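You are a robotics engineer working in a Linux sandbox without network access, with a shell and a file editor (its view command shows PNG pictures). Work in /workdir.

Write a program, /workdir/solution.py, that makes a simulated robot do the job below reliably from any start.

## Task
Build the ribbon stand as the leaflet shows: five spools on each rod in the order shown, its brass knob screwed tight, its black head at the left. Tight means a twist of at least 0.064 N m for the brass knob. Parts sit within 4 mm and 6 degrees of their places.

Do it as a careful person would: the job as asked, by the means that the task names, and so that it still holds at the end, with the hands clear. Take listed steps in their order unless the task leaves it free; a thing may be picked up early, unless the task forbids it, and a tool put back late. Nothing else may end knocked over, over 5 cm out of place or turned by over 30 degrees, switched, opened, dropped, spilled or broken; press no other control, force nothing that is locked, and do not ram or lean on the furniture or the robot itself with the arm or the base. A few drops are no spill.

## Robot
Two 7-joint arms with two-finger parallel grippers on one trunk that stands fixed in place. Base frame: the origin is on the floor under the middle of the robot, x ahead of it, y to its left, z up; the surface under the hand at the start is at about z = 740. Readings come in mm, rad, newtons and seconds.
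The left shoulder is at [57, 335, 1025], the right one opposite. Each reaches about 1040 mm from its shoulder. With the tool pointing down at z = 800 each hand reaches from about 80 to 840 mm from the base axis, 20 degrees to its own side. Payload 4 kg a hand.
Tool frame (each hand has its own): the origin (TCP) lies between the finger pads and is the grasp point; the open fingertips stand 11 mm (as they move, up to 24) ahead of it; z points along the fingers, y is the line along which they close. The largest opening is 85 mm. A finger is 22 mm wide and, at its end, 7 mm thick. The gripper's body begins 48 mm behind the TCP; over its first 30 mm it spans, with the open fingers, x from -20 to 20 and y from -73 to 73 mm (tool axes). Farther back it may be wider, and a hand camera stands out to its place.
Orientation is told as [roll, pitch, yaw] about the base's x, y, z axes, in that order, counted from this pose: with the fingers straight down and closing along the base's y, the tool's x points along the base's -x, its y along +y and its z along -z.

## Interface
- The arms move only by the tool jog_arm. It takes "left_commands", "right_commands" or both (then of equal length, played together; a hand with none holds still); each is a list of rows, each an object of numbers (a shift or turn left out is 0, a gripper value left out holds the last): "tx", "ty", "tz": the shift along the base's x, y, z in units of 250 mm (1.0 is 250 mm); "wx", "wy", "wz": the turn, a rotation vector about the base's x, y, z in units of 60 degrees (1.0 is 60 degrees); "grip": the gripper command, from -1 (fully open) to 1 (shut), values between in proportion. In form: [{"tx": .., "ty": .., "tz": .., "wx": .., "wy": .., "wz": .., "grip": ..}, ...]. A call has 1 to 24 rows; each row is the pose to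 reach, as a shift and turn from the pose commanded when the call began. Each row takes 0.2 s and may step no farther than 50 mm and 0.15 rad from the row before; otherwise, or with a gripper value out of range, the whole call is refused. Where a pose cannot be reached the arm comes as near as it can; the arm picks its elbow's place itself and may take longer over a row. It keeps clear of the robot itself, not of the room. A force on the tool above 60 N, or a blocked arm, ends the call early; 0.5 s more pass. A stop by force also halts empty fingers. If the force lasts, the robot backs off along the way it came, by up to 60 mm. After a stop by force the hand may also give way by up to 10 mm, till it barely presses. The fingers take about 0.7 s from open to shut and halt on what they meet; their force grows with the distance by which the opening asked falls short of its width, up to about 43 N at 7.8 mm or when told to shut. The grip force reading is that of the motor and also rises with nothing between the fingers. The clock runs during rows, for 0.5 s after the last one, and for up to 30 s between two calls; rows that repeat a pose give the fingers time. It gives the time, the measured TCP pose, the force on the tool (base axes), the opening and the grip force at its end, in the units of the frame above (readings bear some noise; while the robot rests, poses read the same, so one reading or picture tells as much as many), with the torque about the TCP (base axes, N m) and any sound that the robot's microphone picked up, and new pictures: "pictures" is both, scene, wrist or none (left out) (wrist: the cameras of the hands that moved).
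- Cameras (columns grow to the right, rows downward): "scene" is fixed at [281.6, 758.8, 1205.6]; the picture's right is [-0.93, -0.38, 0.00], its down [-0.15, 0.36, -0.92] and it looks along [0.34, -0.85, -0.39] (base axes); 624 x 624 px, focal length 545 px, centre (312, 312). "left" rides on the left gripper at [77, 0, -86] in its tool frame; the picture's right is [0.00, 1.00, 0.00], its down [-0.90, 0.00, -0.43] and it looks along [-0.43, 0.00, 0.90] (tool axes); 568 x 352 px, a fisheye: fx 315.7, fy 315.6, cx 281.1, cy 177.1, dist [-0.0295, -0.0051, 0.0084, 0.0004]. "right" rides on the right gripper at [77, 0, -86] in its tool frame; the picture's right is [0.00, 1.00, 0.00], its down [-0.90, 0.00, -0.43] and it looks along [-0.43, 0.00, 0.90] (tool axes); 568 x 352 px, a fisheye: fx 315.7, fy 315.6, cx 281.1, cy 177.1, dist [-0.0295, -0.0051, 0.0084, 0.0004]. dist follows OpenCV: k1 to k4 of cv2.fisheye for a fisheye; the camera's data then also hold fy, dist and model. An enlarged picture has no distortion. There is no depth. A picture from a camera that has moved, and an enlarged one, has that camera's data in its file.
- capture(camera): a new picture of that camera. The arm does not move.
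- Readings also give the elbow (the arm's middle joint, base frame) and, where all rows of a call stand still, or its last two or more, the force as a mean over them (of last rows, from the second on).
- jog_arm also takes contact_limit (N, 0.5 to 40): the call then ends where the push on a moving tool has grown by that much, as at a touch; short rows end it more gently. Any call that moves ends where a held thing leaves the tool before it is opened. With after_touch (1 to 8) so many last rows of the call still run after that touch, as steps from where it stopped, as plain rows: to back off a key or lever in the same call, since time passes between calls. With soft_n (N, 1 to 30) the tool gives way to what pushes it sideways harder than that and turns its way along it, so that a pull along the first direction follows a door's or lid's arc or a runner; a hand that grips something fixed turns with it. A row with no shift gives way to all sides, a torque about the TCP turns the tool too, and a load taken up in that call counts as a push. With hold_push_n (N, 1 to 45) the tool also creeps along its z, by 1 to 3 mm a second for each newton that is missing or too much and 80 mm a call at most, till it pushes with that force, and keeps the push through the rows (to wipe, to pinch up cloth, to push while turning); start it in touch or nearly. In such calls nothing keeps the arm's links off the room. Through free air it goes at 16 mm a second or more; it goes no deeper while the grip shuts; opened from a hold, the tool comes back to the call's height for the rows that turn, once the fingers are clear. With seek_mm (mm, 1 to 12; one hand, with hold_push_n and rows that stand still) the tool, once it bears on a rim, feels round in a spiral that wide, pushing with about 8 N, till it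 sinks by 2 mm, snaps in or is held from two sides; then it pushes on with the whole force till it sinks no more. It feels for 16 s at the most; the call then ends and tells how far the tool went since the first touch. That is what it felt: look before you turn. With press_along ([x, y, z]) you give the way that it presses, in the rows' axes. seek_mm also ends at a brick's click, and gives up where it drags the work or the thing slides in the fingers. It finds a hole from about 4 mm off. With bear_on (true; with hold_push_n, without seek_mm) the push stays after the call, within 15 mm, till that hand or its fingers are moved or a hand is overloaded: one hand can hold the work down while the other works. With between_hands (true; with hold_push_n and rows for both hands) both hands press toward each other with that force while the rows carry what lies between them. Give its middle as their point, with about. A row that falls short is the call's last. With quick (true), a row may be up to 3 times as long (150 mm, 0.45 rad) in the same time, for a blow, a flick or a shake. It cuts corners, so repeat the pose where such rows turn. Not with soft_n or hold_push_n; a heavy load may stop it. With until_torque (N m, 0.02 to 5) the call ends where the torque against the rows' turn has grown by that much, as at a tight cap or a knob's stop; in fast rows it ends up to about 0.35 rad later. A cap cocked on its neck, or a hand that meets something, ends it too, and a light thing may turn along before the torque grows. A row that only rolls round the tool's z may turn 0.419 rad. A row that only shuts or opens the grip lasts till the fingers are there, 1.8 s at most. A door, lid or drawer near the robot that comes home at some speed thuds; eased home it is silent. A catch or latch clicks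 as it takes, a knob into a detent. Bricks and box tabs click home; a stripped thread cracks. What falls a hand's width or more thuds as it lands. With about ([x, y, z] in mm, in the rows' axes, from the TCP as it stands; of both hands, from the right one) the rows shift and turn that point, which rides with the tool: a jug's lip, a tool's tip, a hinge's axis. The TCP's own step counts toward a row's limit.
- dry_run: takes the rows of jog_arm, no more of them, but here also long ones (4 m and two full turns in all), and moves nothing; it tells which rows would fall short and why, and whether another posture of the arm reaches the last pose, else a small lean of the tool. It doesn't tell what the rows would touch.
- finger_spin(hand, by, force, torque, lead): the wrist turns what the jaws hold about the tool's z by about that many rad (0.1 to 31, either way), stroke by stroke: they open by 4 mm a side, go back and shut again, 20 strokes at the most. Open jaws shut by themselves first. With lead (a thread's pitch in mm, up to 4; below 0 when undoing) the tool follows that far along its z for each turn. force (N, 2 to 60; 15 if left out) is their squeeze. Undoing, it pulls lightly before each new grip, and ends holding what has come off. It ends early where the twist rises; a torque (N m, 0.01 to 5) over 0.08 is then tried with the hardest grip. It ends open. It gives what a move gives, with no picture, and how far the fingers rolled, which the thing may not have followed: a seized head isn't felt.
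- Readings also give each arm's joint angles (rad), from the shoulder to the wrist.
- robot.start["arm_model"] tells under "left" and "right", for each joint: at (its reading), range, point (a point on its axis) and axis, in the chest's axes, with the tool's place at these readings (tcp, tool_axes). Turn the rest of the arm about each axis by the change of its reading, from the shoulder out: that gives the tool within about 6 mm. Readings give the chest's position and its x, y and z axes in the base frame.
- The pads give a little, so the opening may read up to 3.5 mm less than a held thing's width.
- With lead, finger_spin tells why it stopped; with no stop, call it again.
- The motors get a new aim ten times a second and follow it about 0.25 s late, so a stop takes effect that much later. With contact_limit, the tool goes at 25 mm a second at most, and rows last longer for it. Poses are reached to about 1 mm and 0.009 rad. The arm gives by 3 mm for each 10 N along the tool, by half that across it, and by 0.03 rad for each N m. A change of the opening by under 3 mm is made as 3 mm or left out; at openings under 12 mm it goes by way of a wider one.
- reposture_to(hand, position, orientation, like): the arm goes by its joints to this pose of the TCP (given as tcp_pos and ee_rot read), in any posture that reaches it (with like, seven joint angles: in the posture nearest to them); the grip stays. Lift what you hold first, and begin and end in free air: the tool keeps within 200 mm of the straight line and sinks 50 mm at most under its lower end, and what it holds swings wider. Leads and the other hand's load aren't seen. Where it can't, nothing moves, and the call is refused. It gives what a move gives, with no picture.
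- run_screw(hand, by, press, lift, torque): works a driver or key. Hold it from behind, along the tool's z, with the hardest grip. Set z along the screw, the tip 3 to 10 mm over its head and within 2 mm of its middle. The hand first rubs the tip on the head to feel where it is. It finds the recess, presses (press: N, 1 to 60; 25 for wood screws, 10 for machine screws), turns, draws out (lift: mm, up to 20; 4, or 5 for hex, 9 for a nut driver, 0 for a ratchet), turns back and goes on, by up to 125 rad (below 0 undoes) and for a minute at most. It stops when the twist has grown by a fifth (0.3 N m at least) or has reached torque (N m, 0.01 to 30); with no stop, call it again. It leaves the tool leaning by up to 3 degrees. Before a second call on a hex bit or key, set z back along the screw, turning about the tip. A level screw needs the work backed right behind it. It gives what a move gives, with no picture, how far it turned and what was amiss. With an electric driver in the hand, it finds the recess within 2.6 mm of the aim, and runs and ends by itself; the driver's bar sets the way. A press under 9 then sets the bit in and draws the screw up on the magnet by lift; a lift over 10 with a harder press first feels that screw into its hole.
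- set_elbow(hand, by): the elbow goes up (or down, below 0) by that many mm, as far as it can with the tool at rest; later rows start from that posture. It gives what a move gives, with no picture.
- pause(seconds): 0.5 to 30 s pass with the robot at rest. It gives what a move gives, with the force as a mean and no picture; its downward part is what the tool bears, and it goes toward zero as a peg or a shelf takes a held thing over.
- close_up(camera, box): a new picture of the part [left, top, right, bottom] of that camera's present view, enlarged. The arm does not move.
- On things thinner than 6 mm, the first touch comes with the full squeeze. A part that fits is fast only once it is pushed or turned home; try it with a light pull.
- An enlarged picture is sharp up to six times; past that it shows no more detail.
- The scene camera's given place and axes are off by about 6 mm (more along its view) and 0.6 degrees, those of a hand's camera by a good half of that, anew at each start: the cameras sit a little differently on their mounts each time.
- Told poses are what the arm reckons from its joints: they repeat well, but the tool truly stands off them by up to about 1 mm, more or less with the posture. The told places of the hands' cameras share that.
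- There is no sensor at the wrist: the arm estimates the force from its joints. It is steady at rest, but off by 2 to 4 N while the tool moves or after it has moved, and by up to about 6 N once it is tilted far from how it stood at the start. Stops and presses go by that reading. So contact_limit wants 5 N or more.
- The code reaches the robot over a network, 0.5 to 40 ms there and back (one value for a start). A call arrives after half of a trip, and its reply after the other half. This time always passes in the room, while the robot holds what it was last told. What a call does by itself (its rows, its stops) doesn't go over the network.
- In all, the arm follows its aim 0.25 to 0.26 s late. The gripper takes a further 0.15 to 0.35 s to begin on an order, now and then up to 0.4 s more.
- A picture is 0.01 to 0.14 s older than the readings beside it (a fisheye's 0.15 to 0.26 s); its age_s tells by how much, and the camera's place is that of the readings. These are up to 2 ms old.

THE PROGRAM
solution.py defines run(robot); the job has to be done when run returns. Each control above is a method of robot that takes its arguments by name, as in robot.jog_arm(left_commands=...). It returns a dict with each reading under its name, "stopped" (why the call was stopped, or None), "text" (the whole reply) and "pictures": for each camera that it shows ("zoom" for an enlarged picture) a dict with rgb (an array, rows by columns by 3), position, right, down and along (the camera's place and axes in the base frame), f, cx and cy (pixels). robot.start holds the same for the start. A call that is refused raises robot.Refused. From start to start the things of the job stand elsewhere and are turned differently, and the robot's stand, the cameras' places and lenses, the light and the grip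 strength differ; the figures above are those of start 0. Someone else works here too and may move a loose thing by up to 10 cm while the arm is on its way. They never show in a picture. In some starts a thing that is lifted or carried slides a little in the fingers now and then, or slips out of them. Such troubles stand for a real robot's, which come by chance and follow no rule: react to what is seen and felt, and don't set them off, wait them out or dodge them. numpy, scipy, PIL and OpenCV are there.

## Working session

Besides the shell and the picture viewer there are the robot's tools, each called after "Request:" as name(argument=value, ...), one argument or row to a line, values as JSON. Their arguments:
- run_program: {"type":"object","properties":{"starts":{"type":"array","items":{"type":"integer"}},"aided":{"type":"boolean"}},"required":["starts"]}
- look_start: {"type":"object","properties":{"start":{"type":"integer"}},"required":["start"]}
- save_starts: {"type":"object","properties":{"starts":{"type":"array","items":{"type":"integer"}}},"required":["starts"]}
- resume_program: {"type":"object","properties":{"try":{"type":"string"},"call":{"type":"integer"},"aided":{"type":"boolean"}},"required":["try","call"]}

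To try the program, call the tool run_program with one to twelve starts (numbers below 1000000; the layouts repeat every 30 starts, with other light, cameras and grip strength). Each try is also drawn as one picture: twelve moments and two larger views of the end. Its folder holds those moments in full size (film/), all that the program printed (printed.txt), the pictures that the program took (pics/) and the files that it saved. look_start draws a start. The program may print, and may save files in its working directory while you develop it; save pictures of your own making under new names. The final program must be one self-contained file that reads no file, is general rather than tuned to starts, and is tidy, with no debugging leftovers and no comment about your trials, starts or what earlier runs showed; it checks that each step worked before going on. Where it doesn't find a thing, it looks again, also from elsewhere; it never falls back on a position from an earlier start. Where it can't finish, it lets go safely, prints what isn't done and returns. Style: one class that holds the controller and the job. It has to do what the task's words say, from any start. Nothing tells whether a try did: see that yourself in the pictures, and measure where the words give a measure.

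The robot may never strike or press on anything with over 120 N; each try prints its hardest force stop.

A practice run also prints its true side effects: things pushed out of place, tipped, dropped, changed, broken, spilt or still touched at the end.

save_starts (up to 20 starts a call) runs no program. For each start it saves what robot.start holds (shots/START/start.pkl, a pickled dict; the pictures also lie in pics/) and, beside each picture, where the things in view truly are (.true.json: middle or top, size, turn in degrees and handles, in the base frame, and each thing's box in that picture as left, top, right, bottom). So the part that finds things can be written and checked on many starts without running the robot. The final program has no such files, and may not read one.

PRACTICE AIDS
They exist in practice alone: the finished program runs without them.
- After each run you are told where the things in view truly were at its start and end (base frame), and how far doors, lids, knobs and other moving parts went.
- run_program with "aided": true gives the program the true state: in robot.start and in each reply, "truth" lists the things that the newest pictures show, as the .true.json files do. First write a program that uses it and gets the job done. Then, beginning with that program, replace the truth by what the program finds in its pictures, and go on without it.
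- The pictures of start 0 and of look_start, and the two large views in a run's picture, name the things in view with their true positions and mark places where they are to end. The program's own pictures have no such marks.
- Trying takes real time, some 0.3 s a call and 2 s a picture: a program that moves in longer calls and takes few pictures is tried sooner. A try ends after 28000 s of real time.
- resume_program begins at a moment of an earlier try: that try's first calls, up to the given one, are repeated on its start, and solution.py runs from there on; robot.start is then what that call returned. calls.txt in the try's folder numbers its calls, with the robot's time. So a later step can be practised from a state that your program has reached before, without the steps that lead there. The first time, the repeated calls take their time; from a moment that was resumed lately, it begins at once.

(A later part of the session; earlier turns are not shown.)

```bash
cd /workdir && cat lg.py off.py t14.py t15.py tw.sh tv.sh; ls runs | tail -20; cat twin.py
```

```text
import sys,re
r,a,b=sys.argv[1],int(sys.argv[2]),int(sys.argv[3]); mode=sys.argv[4] if len(sys.argv)>4 else ''
for l in open(f'/workdir/runs/{r}/log.txt'):
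    m=re.match(r' *(\d+) +[\d.]+ (.*)',l)
    if not m or not a<=int(m.group(1))<=b: continue
    t=m.group(2); mv=t.startswith('    ')
    if mv and 's' in mode and t.strip().count(' ')<60 and not re.search('[a-z]{5}',t): continue
    if mv and 'q' not in mode: t=re.sub(r'q \[[^]]*\] ez \d+ ','',t)
    print(m.group(1),re.sub(r' +',' ',t).replace('[ ','[')[:230])
import pickle, numpy as np, cv2, subprocess, time
subprocess.run(['python3','/workdir/build.py'])
from core import *
from truth import layout
from mont import mont
np.set_printoptions(precision=2,suppress=True,linewidth=200)
class Off(RibbonStand):
    def __init__(s):
        s._T=pose(); RibbonStand.__init__(s,SimpleNamespace(start={'chest position':[0,0,1025],'chest axes':np.eye(3)}))
    def tool(s,h): return s._T
    def opening(s,h): return s._w
    def mk(s,h,pic,tool,w=85):
        T=pose(tool[0]); T[:3,:3]=tool[1]; s._T=T; s._w=w; s.reading={'pictures':{h:pic}}
        return s.view(h)
    def load(s,f,h):
        p=pickle.load(open(f,'rb')); return s.mk(h,p,p['tool'],p['width'])
def survey(n):
    o=Off(); d=pickle.load(open(f'runs/017_start{n}/survey.pkl','rb'))
    return o,[o.mk(*v) for v in d['V']]
def draw(o,view,items,scale=2,crop=None,blind=False):
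    im=np.clip(view.rgb*170,0,255).astype(np.uint8)[...,::-1].copy()
    im=cv2.resize(im,None,fx=scale,fy=scale,interpolation=cv2.INTER_CUBIC)
    if blind:
        for c in cv2.findContours(view.blind,cv2.RETR_LIST,cv2.CHAIN_APPROX_NONE)[0]: cv2.polylines(im,[((c+.5)*scale).astype(np.int32)],True,(0,255,255),1)
    U=[]
    for form,T,*kw in items:
        m=o.visible_edges(view,SHAPES[form] if isinstance(form,str) else form,T,kw[0] if kw else ())
        for u in o.project(view,apply(T,m[:,0])):
            U.append((u+.5)*scale); cv2.circle(im,tuple(np.rint(((u+.5)*scale-.5)*16).astype(int)),16,(0,0,255),-1,cv2.LINE_AA,4)
    if crop and U:
        U=np.array(U); a=np.maximum(U.min(0)-crop,0).astype(int); b=(U.max(0)+crop).astype(int); im=im[a[1]:b[1],a[0]:b[0]]
    return im
def truthT(t):
    x,y,z=t['centre']; n=t['name']; a=np.radians(t['yaw'])
    if 'base' in n: return 'base',yawed(x,y,758,a)
    if 'panel' in n: return 'panel',yawed(x,y,762,a)
    return ('spool' if 'ribbon' in n else 'rod' if 'rod' in n else 'knob'),yawed(x,y,740,0)
def vload(run,n,o=None):
    """a Dev view -> (Off, view, record)"""
    d=pickle.load(open(f'runs/{run}/v{n:03d}.pkl','rb')); o=o or Off()
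    p=dict(d['pic']); p['rgb']=cv2.imdecode(p['rgb'],1)
    o.mount=d['mount']; o.mat=dict(d['mat']); o.things=d['things']; o.held=d['held']; o.hand=d['hand']; o._T=d['tool']; o._w=d['w']; o.reading={'pictures':{d['hand']:p}}
    return o,o.view(d['hand']),d
def fload(run,n,edges): return pickle.load(open(f'runs/{run}/f{n:03d}_{edges}.pkl','rb'))
def rv(T): return Rotation.from_matrix(T[:3,:3]).as_rotvec()
from off import *
import sys
ims=[]
for a in sys.argv[1:]:
    run,n=a.split(':'); o,v,d=vload(run,int(n))
    items=[(shape_of(t),t.T,o.solids(t)) for t in o.things if t.T is not None and t.kind!='groove' and ((o.held and t is o.held.thing) or (not o.held and length((t.T-v.tool)[:2,3])<120))]
    ims.append(draw(o,v,items,scale=1.5))
    print(a,[(t['name'],t['centre'],t['yaw'],t.get('tilt')) for t in d['truth'] or [] if length(np.array(t['centre'])-v.tool[:3,3])<110])
cv2.imwrite('v/a.png',np.vstack([np.hstack(ims[k:k+2]+[0*ims[0]]*(2-len(ims[k:k+2]))) for k in range(0,len(ims),2)]))
from off import *
import sys
ims=[]
for a in sys.argv[1:]:
    run,ns=a.split(':')
    for n in ns.split(','):
        o,v,d=vload(run,int(n)); im=draw(o,v,[],scale=1); cv2.putText(im,run[4:]+':'+n,(5,20),0,.6,(0,0,255),2); ims.append(im)
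cv2.imwrite('v/a.png',np.vstack([np.hstack(ims[k:k+3]+[0*ims[0]]*(3-len(ims[k:k+3]))) for k in range(0,len(ims),3)]))
#!/bin/bash
cd /workdir; python3 build.py; export NB=1 OMP_NUM_THREADS=1 OPENBLAS_NUM_THREADS=1
printf '%s\n' "$@" | xargs -P2 -n3 python3 twin.py | cut -c1-${W:-330}
#!/bin/bash
# tv.sh layout from to
NB=1 V=1 OMP_NUM_THREADS=1 python3 twin.py $1 | awk -v a=$2 -v b=$3 '/^[0-9]+ [lr] /{n=$1} n>=a&&n<=b' | cut -c1-140 | head -${4:-60}
020_start7
021_start13
021_start17
021_start18
022_start0
022_start2
022_start6
023_start10
024_start0
024_start12
024_start16
024_start7
025_start10
025_start13
025_start2
025_start4
026_start13
026_start16
026_start2
026_start9
"""Kinematic twin: runs the job's logic against a min-norm IK model, with true poses instead of vision."""
import pickle, sys, copy, subprocess, time
import numpy as np
if __name__=='__main__' and not __import__('os').environ.get('NB'): subprocess.run(['python3','/workdir/build.py'])
from core import *
from truth import layout
np.set_printoptions(precision=2,suppress=True,linewidth=200)
def lg(R):
    v=np.array([R[2,1]-R[1,2],R[0,2]-R[2,0],R[1,0]-R[0,1]])/2; s=np.sqrt(v@v); c=(np.trace(R)-1)/2
    return v*np.arctan2(s,c)/s if s>1e-9 else v
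exec(open('kin0.py').read().split('def mkarms')[0])
class Refused(Exception): pass
class Twin:
    Refused=Refused
    def __init__(s,n):
        st=pickle.load(open(f'shots/{n}/start.pkl','rb'))
        s.arm={h:Arm(st['arm_model'][h],np.array(st['chest position']),st['chest axes'],h) for h in SIDE}
        s.q={h:np.array(st[h+'_joint angles']) for h in SIDE}; s.w={h:85. for h in SIDE}; s.clock=0; s.calls=0; s.st=st; s.hook=lambda h:None; s.closed=lambda h:0; s.verbose=0
        s.cmd={h:s.T(h) for h in SIDE}; s.start=s.read(); s.short=0; s.reposts=0; s.elbows=0; s.flips=0
    def T(s,h):
        p,R,_,_=s.arm[h].fk(s.q[h]); T=np.eye(4); T[:3,:3]=R; T[:3,3]=p; return T
    def read(s,stopped=None):
        r={'chest position':s.st['chest position'],'chest axes':s.st['chest axes'],'stopped':stopped,'clock':s.clock,'text':'','pictures':{}}
        for h in SIDE:
            p,R,P,_=s.arm[h].fk(s.q[h])
            r.update({h+'_tcp_pos':p,h+'_ee_rot':Rotation.from_matrix(R*(-1,1,-1)).as_euler('xyz'),h+'_width':s.w[h],h+'_joint angles':s.q[h].tolist(),h+'_elbow':P[3],h+'_ft_force':[0,0,15]})
        return r
    def track(s,h,G,null=None):
        a,q=s.arm[h],s.q[h]
        for k in range(14):
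            p,R,P,A=a.fk(q); e=np.r_[(G[:3,3]-p)/300,lg(G[:3,:3]@R.T)]
            if np.abs(e).max()<5e-4 and (null is None or k): break
            J=np.vstack([np.cross(A,p-P).T/300,A.T]); free=np.ones(7)
            for _ in range(3):
                Jf=J*free; dq=Jf.T@np.linalg.solve(Jf@Jf.T+2e-3*np.eye(6),e)
                hit=((q+dq<a.lim[:,0])|(q+dq>a.lim[:,1]))&(free>0)
                if not hit.any(): break
                free[hit]=0
            if null is not None and k==0:
                v=np.linalg.svd(J)[2][-1]; dz=(np.cross(A[:3],P[3]-P[:3])[:,2]*v[:3]).sum(); dq=dq+0.06*v*np.sign(dz)*null
            q=np.clip(q+dq/max(1,np.abs(dq).max()/0.2),a.lim[:,0],a.lim[:,1])
        s.q[h]=q; s.hook(h); T=s.T(h)
        return apart(T,G)<5 and length(turn_between(T,G))<0.05
    def jog_arm(s,left_commands=None,right_commands=None,pictures=None,**o):
        s.calls+=1; C={h:c for h,c in (('left',left_commands),('right',right_commands)) if c}; start=dict(s.cmd); ok=True; n=len(next(iter(C.values()))); assert n<=24
        for k in range(n):
            s.clock+=0.2
            for h,c in C.items():
                r=c[k]; G=pose(start[h][:3,3]+250*np.array([r['tx'],r['ty'],r['tz']]),np.radians(60)*np.array([r['wx'],r['wy'],r['wz']]))@pose(-start[h][:3,3])@start[h]
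                t=turn_between(s.cmd[h],G); roll=length(t)>0 and abs(unit(t)@G[:3,2])>0.98
                if apart(s.cmd[h],G)>50 or length(t)>(0.419 if roll else 0.15): print('ROW TOO LONG',apart(s.cmd[h],G),length(t)); raise Refused('row too long')
                ok&=s.track(h,G); s.cmd[h]=G
                if 'grip' in r: s.w[h]=max(42.5*(1-r['grip']),s.closed(h))
            if not ok:
                s.short+=1; s.cmd={h:s.T(h) for h in SIDE}; break
        if 'hold_push_n' in o:
            for h in C: s.cmd[h]=raised(s.cmd[h],-0.55*o['hold_push_n'])
        s.clock+=0.5
        for h in C:
            if s.verbose: print(s.calls,h[0],'n%d'%n,np.round(s.T(h)[:3,3]),np.round(s.q[h],1),'' if ok else 'SHORT')
            s.flips+=s.q[h][5]<-0.2 and abs(s.q[h][4])>1.57
        return s.read()
    def set_elbow(s,hand,by):
        s.calls+=1; s.elbows+=1; z0=z=s.arm[hand].fk(s.q[hand])[2][3,2]
        for k in range(60):
            q=s.q[hand]; ok=s.track(hand,s.cmd[hand],np.sign(by)); z1=s.arm[hand].fk(s.q[hand])[2][3,2]
            if not ok or (z1-z)*np.sign(by)<0.5 or abs(z1-z0)>abs(by): s.q[hand]=q; break
            z=z1
        s.clock+=2
        if s.verbose: print(s.calls,hand[0],'elbow',np.round(s.q[hand],1))
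        return s.read()
    def reposture_to(s,hand,position,orientation,like):
        s.calls+=1; s.reposts+=1; a=s.arm[hand]; R=Rotation.from_euler('xyz',orientation).as_matrix()*(-1,1,-1); p=np.array(position)
        q,e=a.ik(p,R,np.array(like),np.array(like)); p0=s.T(hand)[:3,3]; q0=s.q[hand]
        P=np.array([a.fk(q0+(q-q0)*u)[0] for u in np.linspace(0,1,20)]); u=np.clip((P-p0)@(p-p0)/max((p-p0)@(p-p0),1),0,1)
        off=length(P-p0-u[:,None]*(p-p0)).max(); sink=min(p[2],p0[2])-P[:,2].min()
        if s.verbose: print(s.calls,hand[0],'repost',np.round(q,1),round(e,3),round(off),round(sink))
        if e>0.01 or off>200 or sink>50: raise Refused('no way')
        for u in np.linspace(0,1,20): s.q[hand]=q0+(q-q0)*u; s.hook(hand)
        s.cmd[hand]=s.T(hand); s.clock+=np.abs(q-q0).max()/0.3
        return s.read()
def truthT(t):
    x,y,z=t['centre']; n=t['name']; a=np.radians(t['yaw'])
    if 'base' in n: return 'base',yawed(x,y,758,a)
    if 'panel' in n: return 'panel',yawed(x,y,762,a)
    return ('spool' if 'ribbon' in n else 'rod' if 'rod' in n else 'knob'),yawed(x,y,740,0)
LEAF=pickle.load(open('leaflets.pkl','rb'))
for n,(x,y) in {7:(840,0),11:(850,20),12:(880,0),15:(880,-50),16:(850,-20),17:(880,-120),18:(880,-80),19:(870,-90)}.items(): LEAF[n]=pose((x,y,TABLE))@LIES['leaflet'][0][0]
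class Job(RibbonStand):
    def __init__(s,n,rng=None,drops=0,say=False):
        s.tw=Twin(n); RibbonStand.__init__(s,s.tw); s.rng=rng; s.drops=drops; s.out=[]; s.say=say; s.worst={}; s.now=''
        L=[]; seen=[]
        for t in layout(n):
            k,T=truthT(t)
            if not any(k==a and apart(T,U)<5 for a,U in seen): seen.append((k,T)); L.append((t['name'].split()[0] if k=='spool' else k,T))
        W=pose()
        if rng is not None and VARY:
            W=pose((600,0,0))@yawed(*rng.uniform(-25,25,2),0,rng.uniform(-.06,.06))@pose((-600,0,0))
            sp=[k for k,(nm,_) in enumerate(L) if nm in RIBBONS]; names=rng.permutation([L[k][0] for k in sp])
            if rng.random()<.3:
                for k,nm in zip(sp,names): L[k]=(str(nm),L[k][1])
            for k,(nm,T) in enumerate(L):
                if nm=='base':
                    others=[x for n2,U in L if n2!='base' for x in placed(U,SHAPES['spool' if n2 in RIBBONS else n2].solids+(SHAPES['groove'].solids if n2=='panel' else []))]
                    for _ in range(50):
                        U=T@yawed(*rng.uniform(-15,15,2),0,rng.uniform(0,6.3))
                        if gap(others,apply(U,skin(SHAPES['base'].solids))).min()>12: L[k]=(nm,U); break
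            L=[(nm,W@T) for nm,T in L]
        s.easel=placed(W@LEAF[n],SHAPES['leaflet'].solids)
        for th in s.things:
            k=[k for k,(nm,_) in enumerate(L) if nm==th.name]; th.true=L.pop(k[0])[1] if k else None; th.T=th.true
        r=rng or np.random.default_rng(n)
        for th in s.things:
            if th.true is None:
                near=[t for t in s.things if t.kind==th.kind and t.true is not None][0].true
                while th.true is None:
                    T=pose(np.r_[r.uniform(-120,120,2),0])@near
                    if 400<T[0,3]<800 and gap(s.solids(th),apply(T,skin(SHAPES[th.kind].solids))).min()>29: th.T=th.true=T
        s.tw.hook=s.check; s.tw.closed=lambda h:s.width if h==s.hand else 0; s.width=0; s.sub=0
    def note(s,t):
        s.out.append(t)
        if s.say: print('##',t)
    def look_round(s):
        s.survey(220); s.fixtures=s.easel+[x for p in s.known('panel') for x in placed(p.T,SHAPES['groove'].solids)]
    def view(s,h): return SimpleNamespace(tool=s.tool(h))
    def fit(s,views,form,T,*a,**k): return raised(T,-2),1
    def hangs(s,rod): return True
    def refit(s,view): return 0.
    def confirm(s,thing,view): pass
    def squeeze(s,thing,grip):
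        s.width=grip.width; RibbonStand.squeeze(s,thing,grip)
    def back_off(s,grip):
        s.width=0; return RibbonStand.back_off(s,grip)
    def review(s,views):
        for t in s.missing():
            if views: t.T=t.true
    def lose(s,thing,*g):
        if not getattr(thing,'dropped',0): thing.true=thing.T
        thing.dropped=0; RibbonStand.lose(s,thing,*g)
    def take(s,plan):
        s.note('%s:%s%.1f'%(plan.thing.name[:3],plan.hand[0],plan.cost) if plan.cost>2.5 or plan.thing.kind=='base' or s.say or getattr(plan.thing,'fell',0) else plan.hand[0]); RibbonStand.take(s,plan)
    def present(s,T):
        th=s.held.thing
        if s.drops and s.rng.random()<s.drops*(1 if th.kind=='spool' else 3) and not getattr(th,'fell',0) and th.kind in ONLY:
            u=s.rng.random(); p=u*T[:2,3]+(1-u)*th.T[:2,3]; lies=LIES[th.kind][:1]+FALLEN['loaded rod' if capped(th) else th.kind]; k=s.rng.integers(1,len(lies))
            for _ in range(500):
                P=yawed(*(p+s.rng.normal(0,60,2)),TABLE,s.rng.uniform(0,6.3))@(lies[k][0] if isinstance(lies[k],tuple) else lies[k])
                pts=apply(P,skin(shape_of(th).solids))
                if gap(s.solids(th),pts).min()>1 and pts[:,0].min()>335 and pts[:,0].max()<850: break
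            th.true=P; th.dropped=th.fell=1; s.width=0; s.note('DROP(%s%d %d,%d)'%(th.name[:3],k,P[0,3],P[1,3])); s.set_opening(0)
        return RibbonStand.present(s,T)
    def check(s,h):
        s.sub+=1; p,R,P,A=s.tw.arm[h].fk(s.tw.q[h]); T=np.eye(4); T[:3,:3]=R; T[:3,3]=p
        held=s.held.thing if s.held else None
        things=[t for t in s.things if t is not held]; solids=s.fixtures[1:]+[x for t in things for x in placed(t.true if t.T is None else t.T,shape_of(t).solids)]
        links=np.concatenate([np.linspace(a,b,8) for a,b in ((P[1],P[3]),(P[3],P[5]))])
        o='left' if h=='right' else 'right'; po,_,Po,_=s.tw.arm[o].fk(s.tw.q[o]); other=np.concatenate([np.linspace(a,b,8) for a,b in ((Po[1],Po[3]),(Po[3],Po[5]),(Po[5],po))])
        mine=np.r_[links,np.linspace(P[5],p,8)]; sk=apply(T,hand_skin(int(s.tw.w[h])//4*4)); body=sk[(sk-p)@R[:,2]<-45]
        D=length(mine[:,None]-other); i,k=np.unravel_index(D.argmin(),D.shape)
        if s.say and D.min()<125 and s.sub%4==0: print('   near',h,i,k,mine[i].round(),other[k].round())
        for key,v in (('q6',100*s.tw.q[h][5]),('link',min(gap(solids+s.easel,links,200.).min(),links[:,2].min()-TABLE)-50),('arms',length(mine[:,None]-other).min()-100),('body',min(gap(solids,body).min(),body[:,2].min()-TABLE)),('easel',gap(s.easel,sk,100.).min())):
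            if v<s.worst.get(key,(1e9,))[0]: s.worst[key]=(round(v),s.tw.calls)
    def attempt(s,step,*a):
        def noted(*a):
            try: return step(*a)
            except s.Setback as e:
                if 'slipped' not in str(e): s.note('[%d %s]'%(s.tw.calls,e))
                raise
        RibbonStand.attempt(s,noted,*a)
VARY=1
ONLY=('spool','knob','panel','rod')
def go(n,seed=None,drops=0,verbose=0):
    t0=time.time(); j=Job(n,None if seed is None else np.random.default_rng([n,seed]),drops,verbose); j.tw.verbose=verbose; j.build(); t=j.tw
    o=[x for k,x in enumerate(j.out) if len(x)==1 or k==0 or x.split(' ',1)[-1]!=j.out[k-1].split(' ',1)[-1]]
    print('%2d/%s'%(n,seed),''.join(x if len(x)==1 else ' '+x+' ' for x in o)[:300],'| short %d elb %d rep %d flips %d'%(t.short,t.elbows,t.reposts,t.flips),' '.join('%s %d@%d'%(k,*v) for k,v in j.worst.items()),'clock %d t%.0f'%(t.clock,time.time()-t0),flush=True)
if __name__=='__main__':
    E=__import__('os').environ; ONLY=E.get('ONLY','spool,knob,panel,rod').split(',')
    for a in sys.argv[1:]:
        n,*seed=map(int,a.split('/')); go(n,seed[0] if seed else None,float(E.get('D',0)),int(E.get('V',0)))
```

```bash
cd /workdir && for s in 2 9 13 16; do echo == $s; grep -n "SETBACK\|END" runs/026_start$s/log.txt | head -30; done
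```

```text
== 2
152:  84  180.9 SETBACK the green spool doesn't go down the rod
192: 109  229.3 SETBACK the teal spool doesn't go down the rod
571: 359  872.8 END real 1601
== 9
37:  16   47.6 SETBACK the panel isn't where it was
210: 124  280.9 SETBACK the knob doesn't catch the rod's thread
217: 126  287.0 SETBACK the front rod isn't where it was
247: 144  328.4 SETBACK the knob isn't where it was
286: 165  383.5 SETBACK the front rod is nowhere to be seen
324: 185  439.4 SETBACK the front rod is nowhere to be seen
361: 205  494.6 SETBACK the front rod is nowhere to be seen
397: 224  548.2 SETBACK the front rod is nowhere to be seen
434: 244  603.0 SETBACK the front rod is nowhere to be seen
471: 264  658.0 SETBACK the front rod is nowhere to be seen
507: 283  711.8 SETBACK the front rod is nowhere to be seen
510: 284  715.6 END real 1060
== 13
38:  16   47.8 SETBACK the panel's tabs don't go into their slots
94:  45   97.8 SETBACK the red isn't where it was
317: 194  479.3 SETBACK the knob doesn't screw down
355: 220  561.2 SETBACK the fingers missed the front rod
394: 241  615.0 SETBACK the front rod is nowhere to be seen
429: 258  661.6 SETBACK the front rod is nowhere to be seen
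464: 275  709.7 SETBACK the front rod is nowhere to be seen
499: 292  757.6 SETBACK the front rod is nowhere to be seen
536: 311  809.4 SETBACK the front rod is nowhere to be seen
571: 328  857.5 SETBACK the front rod is nowhere to be seen
606: 345  904.5 SETBACK the front rod is nowhere to be seen
642: 363  954.3 SETBACK the front rod is nowhere to be seen
645: 364  957.9 END real 1463
== 16
85:  47  120.3 SETBACK the panel's tabs don't go into their slots
112:  61  136.8 SETBACK the panel's tabs don't go into their slots
228: 132  297.2 SETBACK the teal isn't where it was
365: 227  557.0 SETBACK the knob doesn't screw down
581: 370  941.2 SETBACK there is no way to bring the knob to the rear rod
584: 370  941.2 SETBACK there is no way to bring the knob to the rear rod
587: 370  941.2 SETBACK there is no way to bring the knob to the rear rod
590: 370  941.2 SETBACK there is no way to bring the knob to the rear rod
593: 370  941.2 SETBACK there is no way to bring the knob to the rear rod
596: 370  941.2 SETBACK there is no way to bring the knob to the rear rod
599: 370  941.2 SETBACK there is no way to bring the knob to the rear rod
602: 370  941.2 SETBACK there is no way to bring the knob to the rear rod
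605: 370  941.2 SETBACK there is no way to bring the knob to the rear rod
608: 370  941.2 SETBACK there is no way to bring the knob to the rear rod
612: 372  978.0 END real 1826
```

```bash
cd /workdir && python3 lg.py 026_start2 68 116; echo; python3 lg.py 026_start16 34 70
```

```text
68  r n4 err [0.1 -0.3 -0.2] [1 3 -1] p [538 78 929] F [-0.1, -0.5, 0.5] Tz -0.17 w 53.9 
68  refit v23 yellow 1.1 share0 0.93 max 0.93 [0.8 0.2 -0.7] [0 1 0] TRUTH [0.9 -1.6 0.9] yaw 110.0 -99.0 tilt 0.2 0
68  confirm v23 front rod +2 share0 0.77 max 0.77 [-0.5 0.2 0. ] TRUTH [0.5 -0.7 0. ] yaw 0.0 -124.0 tilt 0.0 0
68 > lower . 84.0
69  r n4 err [0. 0. -0.] [1 4 -1] p [512 149 929] F [-1.4, 0.4, -0.3] Tz -0.25 w 53.9 
70  r n1 err [0.2 0. -0.3] [-2 -4 -1] p [512 149 922] F [-1.2, -0.1, 0.2] Tz -0.16 w 53.9 
71  r n17 err [-0.2 -0.1 0.1] [1 4 -1] p [512 149 838] F [-0.6, -0.8, 0.8] Tz -0.15 w 53.9 
71 < lower 0.1
72  r n1 err [-0.1 0. 0.1] [0 0 1] p [512 149 838] F [-0.8, -0.6, 1.0] Tz -0.15 w 71.9 
73  r n5 err [-0.1 -0.4 0.2] [0 0 0] p [524 114 880] F [-0.9, 0.1, 0.4] Tz -0.26 w 71.9 
73  confirm v24 yellow +0 share0 0.92 max 0.92 [0.1 -0.6 0. ] TRUTH [1.6 -1.3 0. ] yaw 0.0 -98.0 tilt 0.0 0
73 > mount_on front rod green . .
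73 > take green right cost 1.32 tilt 42
74  r n12 err [0.7 -0.7 -0.5] [-2 -2 -1] p [640 -199 940] F [-1.2, -0.9, 1.2] Tz -0.17 w 71.9 
75  r n6 err [-0.7 1.3 0.4] [-2 -3 -1] p [639 -197 806] F [-1.0, -1.4, 0.1] Tz -0.26 w 71.9 
75  confirm v25 green +0 share0 0.98 max 0.98 [-0.9 -1.2 0. ] TRUTH [0.6 -1.5 0. ] yaw 100.0 -152.0 tilt 0.0 0
76  r n6 err [0.4 -0.2 0. ] [-2 -3 -1] p [633 -164 765] F [-0.7, 0.2, 0.5] Tz -0.1 w 71.9 
77  r n1 err [-0.2 -0.4 -0.2] [0 0 0] p [632 -164 765] F [-0.6, 0.3, 0.6] Tz -0.1 w 52.7 
78  r n4 err [0.2 0.5 0.4] [0 1 1] p [633 -164 810] F [-1.0, -0.2, -0.3] Tz -0.34 w 52.7 
79  r n14 err [-0.2 -0.4 -0.2] [7 1 2] p [538 78 929] F [-0.8, 0.4, 0.1] Tz 0.09 w 52.7 
79  refit v26 green 1.3 share0 0.92 max 0.92 [0.7 -0. -1.1] [0 1 0] TRUTH [1.1 -1.8 1.1] yaw 110.1 -141.0 tilt 0.5 0
79  confirm v26 front rod +3 share0 0.71 max 0.71 [-0.4 -0.5 0. ] TRUTH [0.2 -1.2 0. ] yaw 0.0 -124.0 tilt 0.0 0
79 > lower . 62.0
80  r n4 err [0.5 -0.3 0.2] [-3 -3 -7] p [512 148 929] F [-0.5, -0.6, 0.5] Tz -0.09 w 52.7 
81  r n1 err [-0.3 -0.4 0.1] [-2 8 4] p [511 148 922] F [-0.3, -0.1, 1.2] Tz -0.14 w 52.7 
82  r n13 err [0.1 0.8 47.7] [5 -7 3] p [512 149 907] F [-1.9, 0.1, 1.4] Tz -0.39 w 52.7 stopped in row 6 (right hand): the force on the tool changed by as much as was asked; the commanded pose now lies on the row's line, as far alon
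82 < lower 47.7
83  r n3 err [0.1 0.2 0.2] [0 0 0] p [512 150 907] F [-2.2, 0.2, 1.2] Tz -0.37 w 52.7 
83  refit v27 green 0.5 share0 0.99 max 0.99 [0.4 -0.2 -0.2] [0 1 0] TRUTH [1.2 -1.1 1.3] yaw 110.2 -141.0 tilt 0.5 0
84  r n2 err [-0.5 -0.8 0.4] [0 0 0] p [511 149 932] F [-0.6, 1.3, -0.8] Tz -0.12 w 52.7 
84 SETBACK the green spool doesn't go down the rod
84 > mount_on front rod green . .
85  r n7 err [0.2 0.7 -0.1] [1 0 2] p [538 79 927] F [-2.2, 0.0, -0.1] Tz -0.25 w 52.7 
85  refit v28 green 0.4 share0 0.94 max 0.94 [-0.4 0.1 0. ] [0 0 0] TRUTH [1.1 -2.2 1.7] yaw 110.1 -141.0 tilt 0.0 0
85  confirm v28 front rod +3 share0 0.71 max 0.71 [0.1 0. 0. ] TRUTH [0.3 -1.2 0. ] yaw 0.0 -124.0 tilt 0.0 0
85 > lower . 62.0
86  r n3 err [-0.3 0.1 -0.3] [-1 1 -6] p [512 149 927] F [-1.6, 0.2, 0.5] Tz -0.37 w 52.7 
87  r n1 err [0. 0.1 0.4] [0 2 5] p [512 149 922] F [-2.9, -0.2, 0.2] Tz -0.32 w 52.7 
88  r n13 err [0.3 -0. -0.3] [1 0 -5] p [512 149 859] F [-1.0, 0.4, 0.9] Tz -0.11 w 52.7 
88 < lower -0.3
89  r n1 err [-0.1 0. 0. ] [0 0 0] p [512 149 859] F [-1.1, 0.1, 0.5] Tz -0.12 w 71.9 
90  r n5 err [-0.1 -0.2 -0.2] [1 -1 -1] p [524 114 900] F [-0.7, -0.1, 1.0] Tz -0.21 w 71.9 
90  confirm v29 green +0 share0 0.90 max 0.90 [0.3 -0.1 0. ] TRUTH [0.6 -1.3 0. ] yaw 0.0 -142.0 tilt 0.0 0
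90 > mount_on front rod teal . .
90 > take teal right cost 1.48 tilt 42
91  r n12 err [0.4 -0.4 1. ] [2 3 -2] p [554 -21 940] F [0.3, -0.1, 1.0] Tz -0.15 w 71.9 
92  r n12 err [-0.7 1.5 -0.7] [0 3 -1] p [575 -202 938] F [-0.7, -0.4, 1.0] Tz 0.1 w 71.9 
93  r p [576 -203 938] F [0.1, -0.1, 1.1] Tz 0.03 w 71.9 right hand out of reach, approached as far as the arm can: row 1
94  r n12 err [-0.3 0. -0.4] [2 2 5] p [558 -378 940] F [0.7, -0.8, 0.4] Tz 0.03 w 71.9 
95  r p [558 -378 940] F [0.4, -0.8, -0.8] Tz 0.08 w 71.9 right hand out of reach, approached as far as the arm can: row 1
96  r n6 err [-0.8 0.2 -0.1] [0 -3 -5] p [557 -378 806] F [1.9, -1.2, -0.4] Tz -0.18 w 71.9 
96  confirm v30 teal +0 share0 0.94 max 0.94 [-0.6 1. 0. ] TRUTH [1.2 0.4 0. ] yaw -100.0 37.0 tilt 0.0 0
97  r n6 err [0. -0. 0.1] [-2 0 0] p [551 -414 765] F [0.2, -0.1, -0.5] Tz 0.1 w 71.6 
98  r n1 err [-0.1 0.1 0.2] [0 0 0] p [551 -414 765] F [0.2, -0.1, -0.2] Tz 0.13 w 52.4 
99  r n4 err [0.4 0. -0.4] [2 -1 1] p [551 -414 810] F [1.9, -1.6, -0.4] Tz -0.29 w 52.4 
100  r n12 err [0.6 0.5 0.2] [0 3 2] p [564 -285 909] F [0.4, -0.9, -0.9] Tz -0.09 w 52.4 
101  r n12 err [-0.2 -0.4 0.4] [6 -1 -1] p [560 -104 909] F [-0.8, 0.1, 0.5] Tz 0.0 w 52.4 
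102  r n12 err [0.4 0.2 0.3] [1 -7 -5] p [539 53 910] F [-0.6, -0.9, 0.0] Tz -0.21 w 52.1 
103  r p [538 53 909] F [-2.2, 0.1, -0.3] Tz -0.2 w 52.1 right hand out of reach, approached as far as the arm can: row 1
104  r n7 err [0.6 -0.7 -0.6] [-4 -1 0] p [538 78 929] F [-0.2, -0.8, 1.5] Tz -0.2 w 52.1 
104  refit v31 teal 1.5 share0 0.94 max 0.94 [0.9 -0. -1.2] [0 2 0] TRUTH [0.5 -2.5 1.9] yaw 110.0 -114.0 tilt 0.1 2
104  confirm v31 front rod +4 share0 0.70 max 0.70 [0.3 -0.2 0. ] TRUTH [0.6 -1.4 0. ] yaw 0.0 -124.0 tilt 0.0 0
104 > lower . 40.0
105  r n4 err [-0.3 0.8 0.5] [-1 -2 0] p [512 150 929] F [-0.7, -1.0, -0.3] Tz -0.37 w 52.1 
106  r n1 err [0.2 -0.9 0.2] [0 0 0] p [512 148 922] F [-1.7, -1.1, 0.2] Tz -0.09 w 52.1 
107  r n9 err [-0.3 1.4 27. ] [-2 -1 1] p [512 150 909] F [-1.4, -0.9, 0.4] Tz -0.29 w 52.1 stopped in row 6 (right hand): the force on the tool changed by as much as was asked; the commanded pose now lies on the row's line, as far al
107 < lower 27.0
108  r n3 err [0.5 -1.3 -0.1] [0 0 -1] p [512 149 909] F [-1.6, -1.1, 0.2] Tz -0.22 w 52.1 
108  refit v32 teal 0.5 share0 0.96 max 0.96 [-0.4 -0.2 -0.2] [0 1 0] TRUTH [0.8 -1.8 1.8] yaw 110.0 -114.0 tilt 0.0 2
109  r n2 err [-0.9 0.2 0.1] [0 0 1] p [511 149 932] F [-1.4, 0.4, -1.0] Tz -0.37 w 52.1 
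109 SETBACK the teal spool doesn't go down the rod
109 > mount_on front rod teal . .
110  r n7 err [0.4 0.4 -0.5] [0 4 0] p [538 79 927] F [-1.9, 0.6, 0.7] Tz -0.14 w 52.1 
110  refit v33 teal 0.4 share0 0.90 max 0.93 [0.2 0.3 0. ] [0 2 0] TRUTH [0.8 -2.1 1.6] yaw 110.0 -114.0 tilt 0.3 2
110  confirm v33 front rod +4 share0 0.69 max 0.69 [0. 0.3 0. ] TRUTH [0.6 -1.1 0. ] yaw 0.0 -124.0 tilt 0.0 0
110 > lower . 40.0
111  r n3 err [0.7 -0.6 -0.2] [0 3 -1] p [512 149 927] F [-1.9, -0.6, -0.2] Tz -0.1 w 52.1 
112  r n1 err [-0.8 0.7 0.7] [0 -4 0] p [511 150 922] F [-1.7, -1.2, 0.4] Tz -0.11 w 52.1 
113  r n9 err [0.9 -0.4 0.8] [-2 -5 0] p [513 149 883] F [-0.9, -1.3, 2.3] Tz -0.25 w 52.1 
113 < lower 0.8
114  r n1 err [-0.4 -0.1 -0.7] [3 8 -1] p [512 149 882] F [-1.4, -0.7, 0.4] Tz -0.19 w 72.5 
115  r n5 err [0.2 -0.1 -0.6] [-1 0 2] p [525 114 922] F [-1.2, -0.1, 0.3] Tz -0.19 w 72.5 
115  confirm v34 teal +0 share0 0.91 max 0.91 [0.4 -0.3 0. ] TRUTH [1. -1.4 0. ] yaw 0.0 -114.0 tilt 0.0 0
115 > mount_on front rod knob . .
115 > take knob left cost 0.74 tilt 0
116  r n12 err [-0.4 -0.2 0.4] [5 0 -2] p [498 -238 1020] F [-1.7, -0.2, -0.5] Tz -0.22 w 72.5 

34  r n12 err [0.4 1.1 0.3] [-1 0 -1] p [480 -332 1020] F [-0.1, 0.3, 1.8] Tz -0.19 w 30.4 
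35  r n8 err [-1. -1.3 -0.2] [-3 0 -2] p [449 -571 1020] F [0.3, 1.3, 0.8] Tz -0.16 w 30.4 
36  l n12 err [0.3 -0.3 -0.3] [0 1 1] p [712 185 1020] F [0.2, -0.5, 0.9] Tz 0.08 w 29.4 
37  l n7 err [-0.4 0.2 0.1] [-2 -4 1] p [738 155 910] F [0.7, 0.0, -0.1] Tz 0.07 w 29.4 
37  confirm v15 panel +0 share0 0.97 max 0.97 [0. -0.1 0. ] TRUTH [-0.6 1. 0.5] yaw -117.9 -118.0 tilt 0.0 0
38  l n7 err [0.2 0. 0.4] [-2 -3 -4] p [757 145 853] F [0.5, 0.0, 0.5] Tz 0.1 w 29.4 
39  l n1 err [0. 0.2 -0.3] [-2 1 -1] p [757 145 853] F [0.2, 0.1, 0.5] Tz 0.06 w 9.3 
40  l n4 err [-0.2 0. 0.8] [1 -3 1] p [757 145 899] F [0.9, 0.3, -1.7] Tz -0.2 w 9.3 
41  l n12 err [-0.1 -0.1 -0.7] [-1 8 7] p [619 -95 1018] F [-0.1, 0.8, -0.4] Tz 0.08 w 9.3 
42  l n6 err [0.5 -0.1 -0.4] [-3 -3 -6] p [629 -105 894] F [-0.2, -0.3, -0.3] Tz 0.0 w 9.3 
42  refit v16 panel 0.7 share0 0.86 max 0.88 [0.1 0. 0.7] [0 1 0] TRUTH [-0.2 -0.2 -0.6] yaw -63.7 -64.0 tilt 0.2 0
42  confirm v16 base +1 share0 0.85 max 0.85 [1. -0. 0.] TRUTH [-0.2 0.7 0. ] yaw -63.4 -63.0 tilt 0.0 0
42 > insert .
42 > lower . 21
43  l n1 err [-0.3 0.5 -0.1] [-1 -2 5] p [629 -104 894] F [-0.1, -0.8, -0.7] Tz 0.07 w 9.3 
44  l n3 err [0.2 -0.2 0.4] [-1 -3 -4] p [629 -105 871] F [0.3, -0.7, 0.5] Tz 0.07 w 8.7 
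45  l n5 err [0.8 0.1 18.9] [-5 5 3] p [630 -105 869] F [0.5, -0.6, -0.5] Tz 0.12 w 8.7 stopped in row 4 (left hand): the force on the tool changed by as much as was asked; the commanded pose now lies on the row's line, as far along 
45 < lower 19.0
46  l n3 err [-0.8 -0.3 0. ] [8 4 -1] p [629 -105 869] F [0.5, -0.2, 0.0] Tz 0.18 w 8.7 
46  refit v17 panel 5.4 share0 0.82 max 0.89 [-2.5 -0.1 4.8] [0 11 0] TRUTH [-0.8 -0.4 -3. ] yaw -63.3 -63.0 tilt 0.5 0
47  l n3 err [-0.1 0.1 -0.3] [0 0 0] p [629 -105 900] F [0.3, -0.4, -0.9] Tz 0.07 w 8.7 
47 SETBACK the panel's tabs don't go into their slots
47 > mount_on base panel . .
48  l n3 err [0.1 0.1 0.8] [0 -5 3] p [630 -104 901] F [0.0, -0.2, -0.8] Tz 0.05 w 8.7 
48  refit v18 panel 0.4 share0 0.80 max 0.86 [0.3 0.2 0.2] [0 0 0] TRUTH [-0.4 -0.2 -2.8] yaw -63.2 -63.0 tilt 0.3 0
48  confirm v18 base +1 share0 0.84 max 0.84 [-0.1 -0.3 0. ] TRUTH [-0.2 0.4 0. ] yaw -63.4 -63.0 tilt 0.0 0
48 > square_up .
48 > lower . 30
49  l n1 err [-1. -0.8 0.1] [-2 4 -7] p [619 -88 901] F [1.1, -1.7, -0.3] Tz 0.19 w 8.7 
50  l n1 err [0.7 0.6 -0.2] [2 -4 4] p [621 -86 891] F [0.6, -0.8, 0.7] Tz 0.13 w 8.7 
51  l n7 err [0.4 -0.3 7.3] [1 3 4] p [621 -87 868] F [0.4, 0.0, 2.3] Tz 0.16 w 8.7 stopped in row 7 (left hand): the force on the tool changed by as much as was asked; the commanded pose now lies on the row's line, as far along as t
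51 < lower 7.4
52  l n1 err [0. 0.1 -0.1] [0 0 0] p [621 -87 868] F [0.6, -0.2, 2.3] Tz 0.16 w 13.9 
53  l n1 err [0.1 0.2 0.3] [1 3 -4] p [620 -87 865] F [0.1, 0.0, 1.7] Tz 0.12 w 13.9 
54  l n1 err [0. -0.1 0.1] [-2 -1 -1] p [620 -87 865] F [0.2, 0.0, 1.8] Tz 0.14 w 8.7 
55  l n3 err [-0.5 0.1 -0.2] [2 1 1] p [620 -87 894] F [1.0, -0.4, -1.9] Tz 0.06 w 8.7 
56  l n4 err [0.1 0.1 -0.4] [-2 -1 -2] p [629 -105 894] F [-0.4, 0.6, -0.1] Tz 0.05 w 8.7 
56  refit v19 panel 0.4 share0 0.82 max 0.84 [0.2 -0. 0.3] [0 0 0] TRUTH [0.1 -0.4 -0.2] yaw -63.5 -64.0 tilt 0.1 0
56  confirm v19 base +1 share0 0.85 max 0.85 [-0.3 0.2 0. ] TRUTH [-0.5 0.5 0. ] yaw -63.3 -63.0 tilt 0.0 0
56 > insert .
56 > lower . 21
57  l n1 err [0.5 -0.1 0.1] [-1 -1 -3] p [629 -105 894] F [-0.6, 0.6, -0.1] Tz 0.06 w 8.7 
58  l n3 err [0. 0.1 0.5] [-1 -3 6] p [629 -105 871] F [0.2, 0.4, 0.6] Tz -0.01 w 8.7 
59  l n5 err [0.2 0.1 15.6] [7 1 -3] p [629 -105 865] F [0.2, 0.7, 2.2] Tz 0.08 w 8.7 stopped in row 4 (left hand): the force on the tool changed by as much as was asked; the commanded pose now lies on the row's line, as far along as
59 < lower 15.6
60  l n3 err [-0.9 -0.4 0. ] [0 0 0] p [628 -105 865] F [0.3, 0.5, 1.9] Tz 0.08 w 8.7 
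60  refit v20 panel 0.3 share0 0.74 max 0.76 [-0.1 0.2 0.2] [0 -1 0] TRUTH [-0.1 -0.5 -1.1] yaw -63.5 -64.0 tilt 0.4 1
61  l n2 err [0.3 0.1 -0.2] [-2 -1 -1] p [628 -105 895] F [0.2, 0.1, -1.4] Tz -0.1 w 8.7 
61 SETBACK the panel's tabs don't go into their slots
61 > mount_on base panel . .
62  l n3 err [0.6 0. -0.3] [-3 -3 -2] p [629 -104 895] F [-0.4, 0.0, -0.9] Tz -0.04 w 8.7 
62  refit v21 panel 0.4 share0 0.69 max 0.71 [-0.1 -0.3 0.2] [0 0 0] TRUTH [0.1 -0.1 -1. ] yaw -63.5 -64.0 tilt 0.2 0
62  confirm v21 base +1 share0 0.84 max 0.84 [-0.1 -0.1 0. ] TRUTH [-0.6 0.5 0. ] yaw -63.4 -63.0 tilt 0.0 0
62 > insert .
62 > lower . 21
63  l n1 err [-0.3 0. 0.8] [-6 6 7] p [629 -105 895] F [-0.1, 0.5, 0.1] Tz 0.03 w 8.7 
64  l n3 err [-0.4 -0.2 -0.7] [5 1 -2] p [628 -105 870] F [-0.2, 0.1, 1.0] Tz 0.2 w 8.7 
65  l n5 err [0.5 -0.1 0.8] [1 -1 1] p [629 -105 851] F [-0.7, -1.3, 1.4] Tz 0.03 w 8.7 
65 < lower 0.8
66  l n1 err [-0.1 0.3 -0.5] [-2 -1 -1] p [629 -105 850] F [-1.4, -0.4, 1.5] Tz -0.05 w 30.4 
67  l n6 err [0.1 -0.2 0. ] [0 0 0] p [611 -114 907] F [0.3, -0.3, 0.4] Tz 0.13 w 30.4 
67  confirm v22 panel +0 share0 0.96 max 0.96 [0.6 0.1 0. ] TRUTH [-0. 0.7 1.5] yaw -63.6 -63.0 tilt 0.0 0
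67 > choose_rod front rod . ('red', 'orange', 'yellow', 'green', 'teal')
67 > mount_on front rod red . .
67 > take red right cost 1.08 tilt 42
68  l n12 err [-0.3 0.4 0.3] [-3 0 -5] p [444 187 1020] F [0.9, -1.3, 1.3] Tz 0.04 w 30.4 
69  l n11 err [-0.2 0.3 -0.1] [2 2 2] p [450 570 1020] F [-0.7, -0.7, 0.0] Tz -0.04 w 30.4 
70  r p [449 -570 1020] F [0.7, -1.7, 0.6] Tz -0.01 w 30.4 right hand out of reach, approached as far as the arm can: row 1
```

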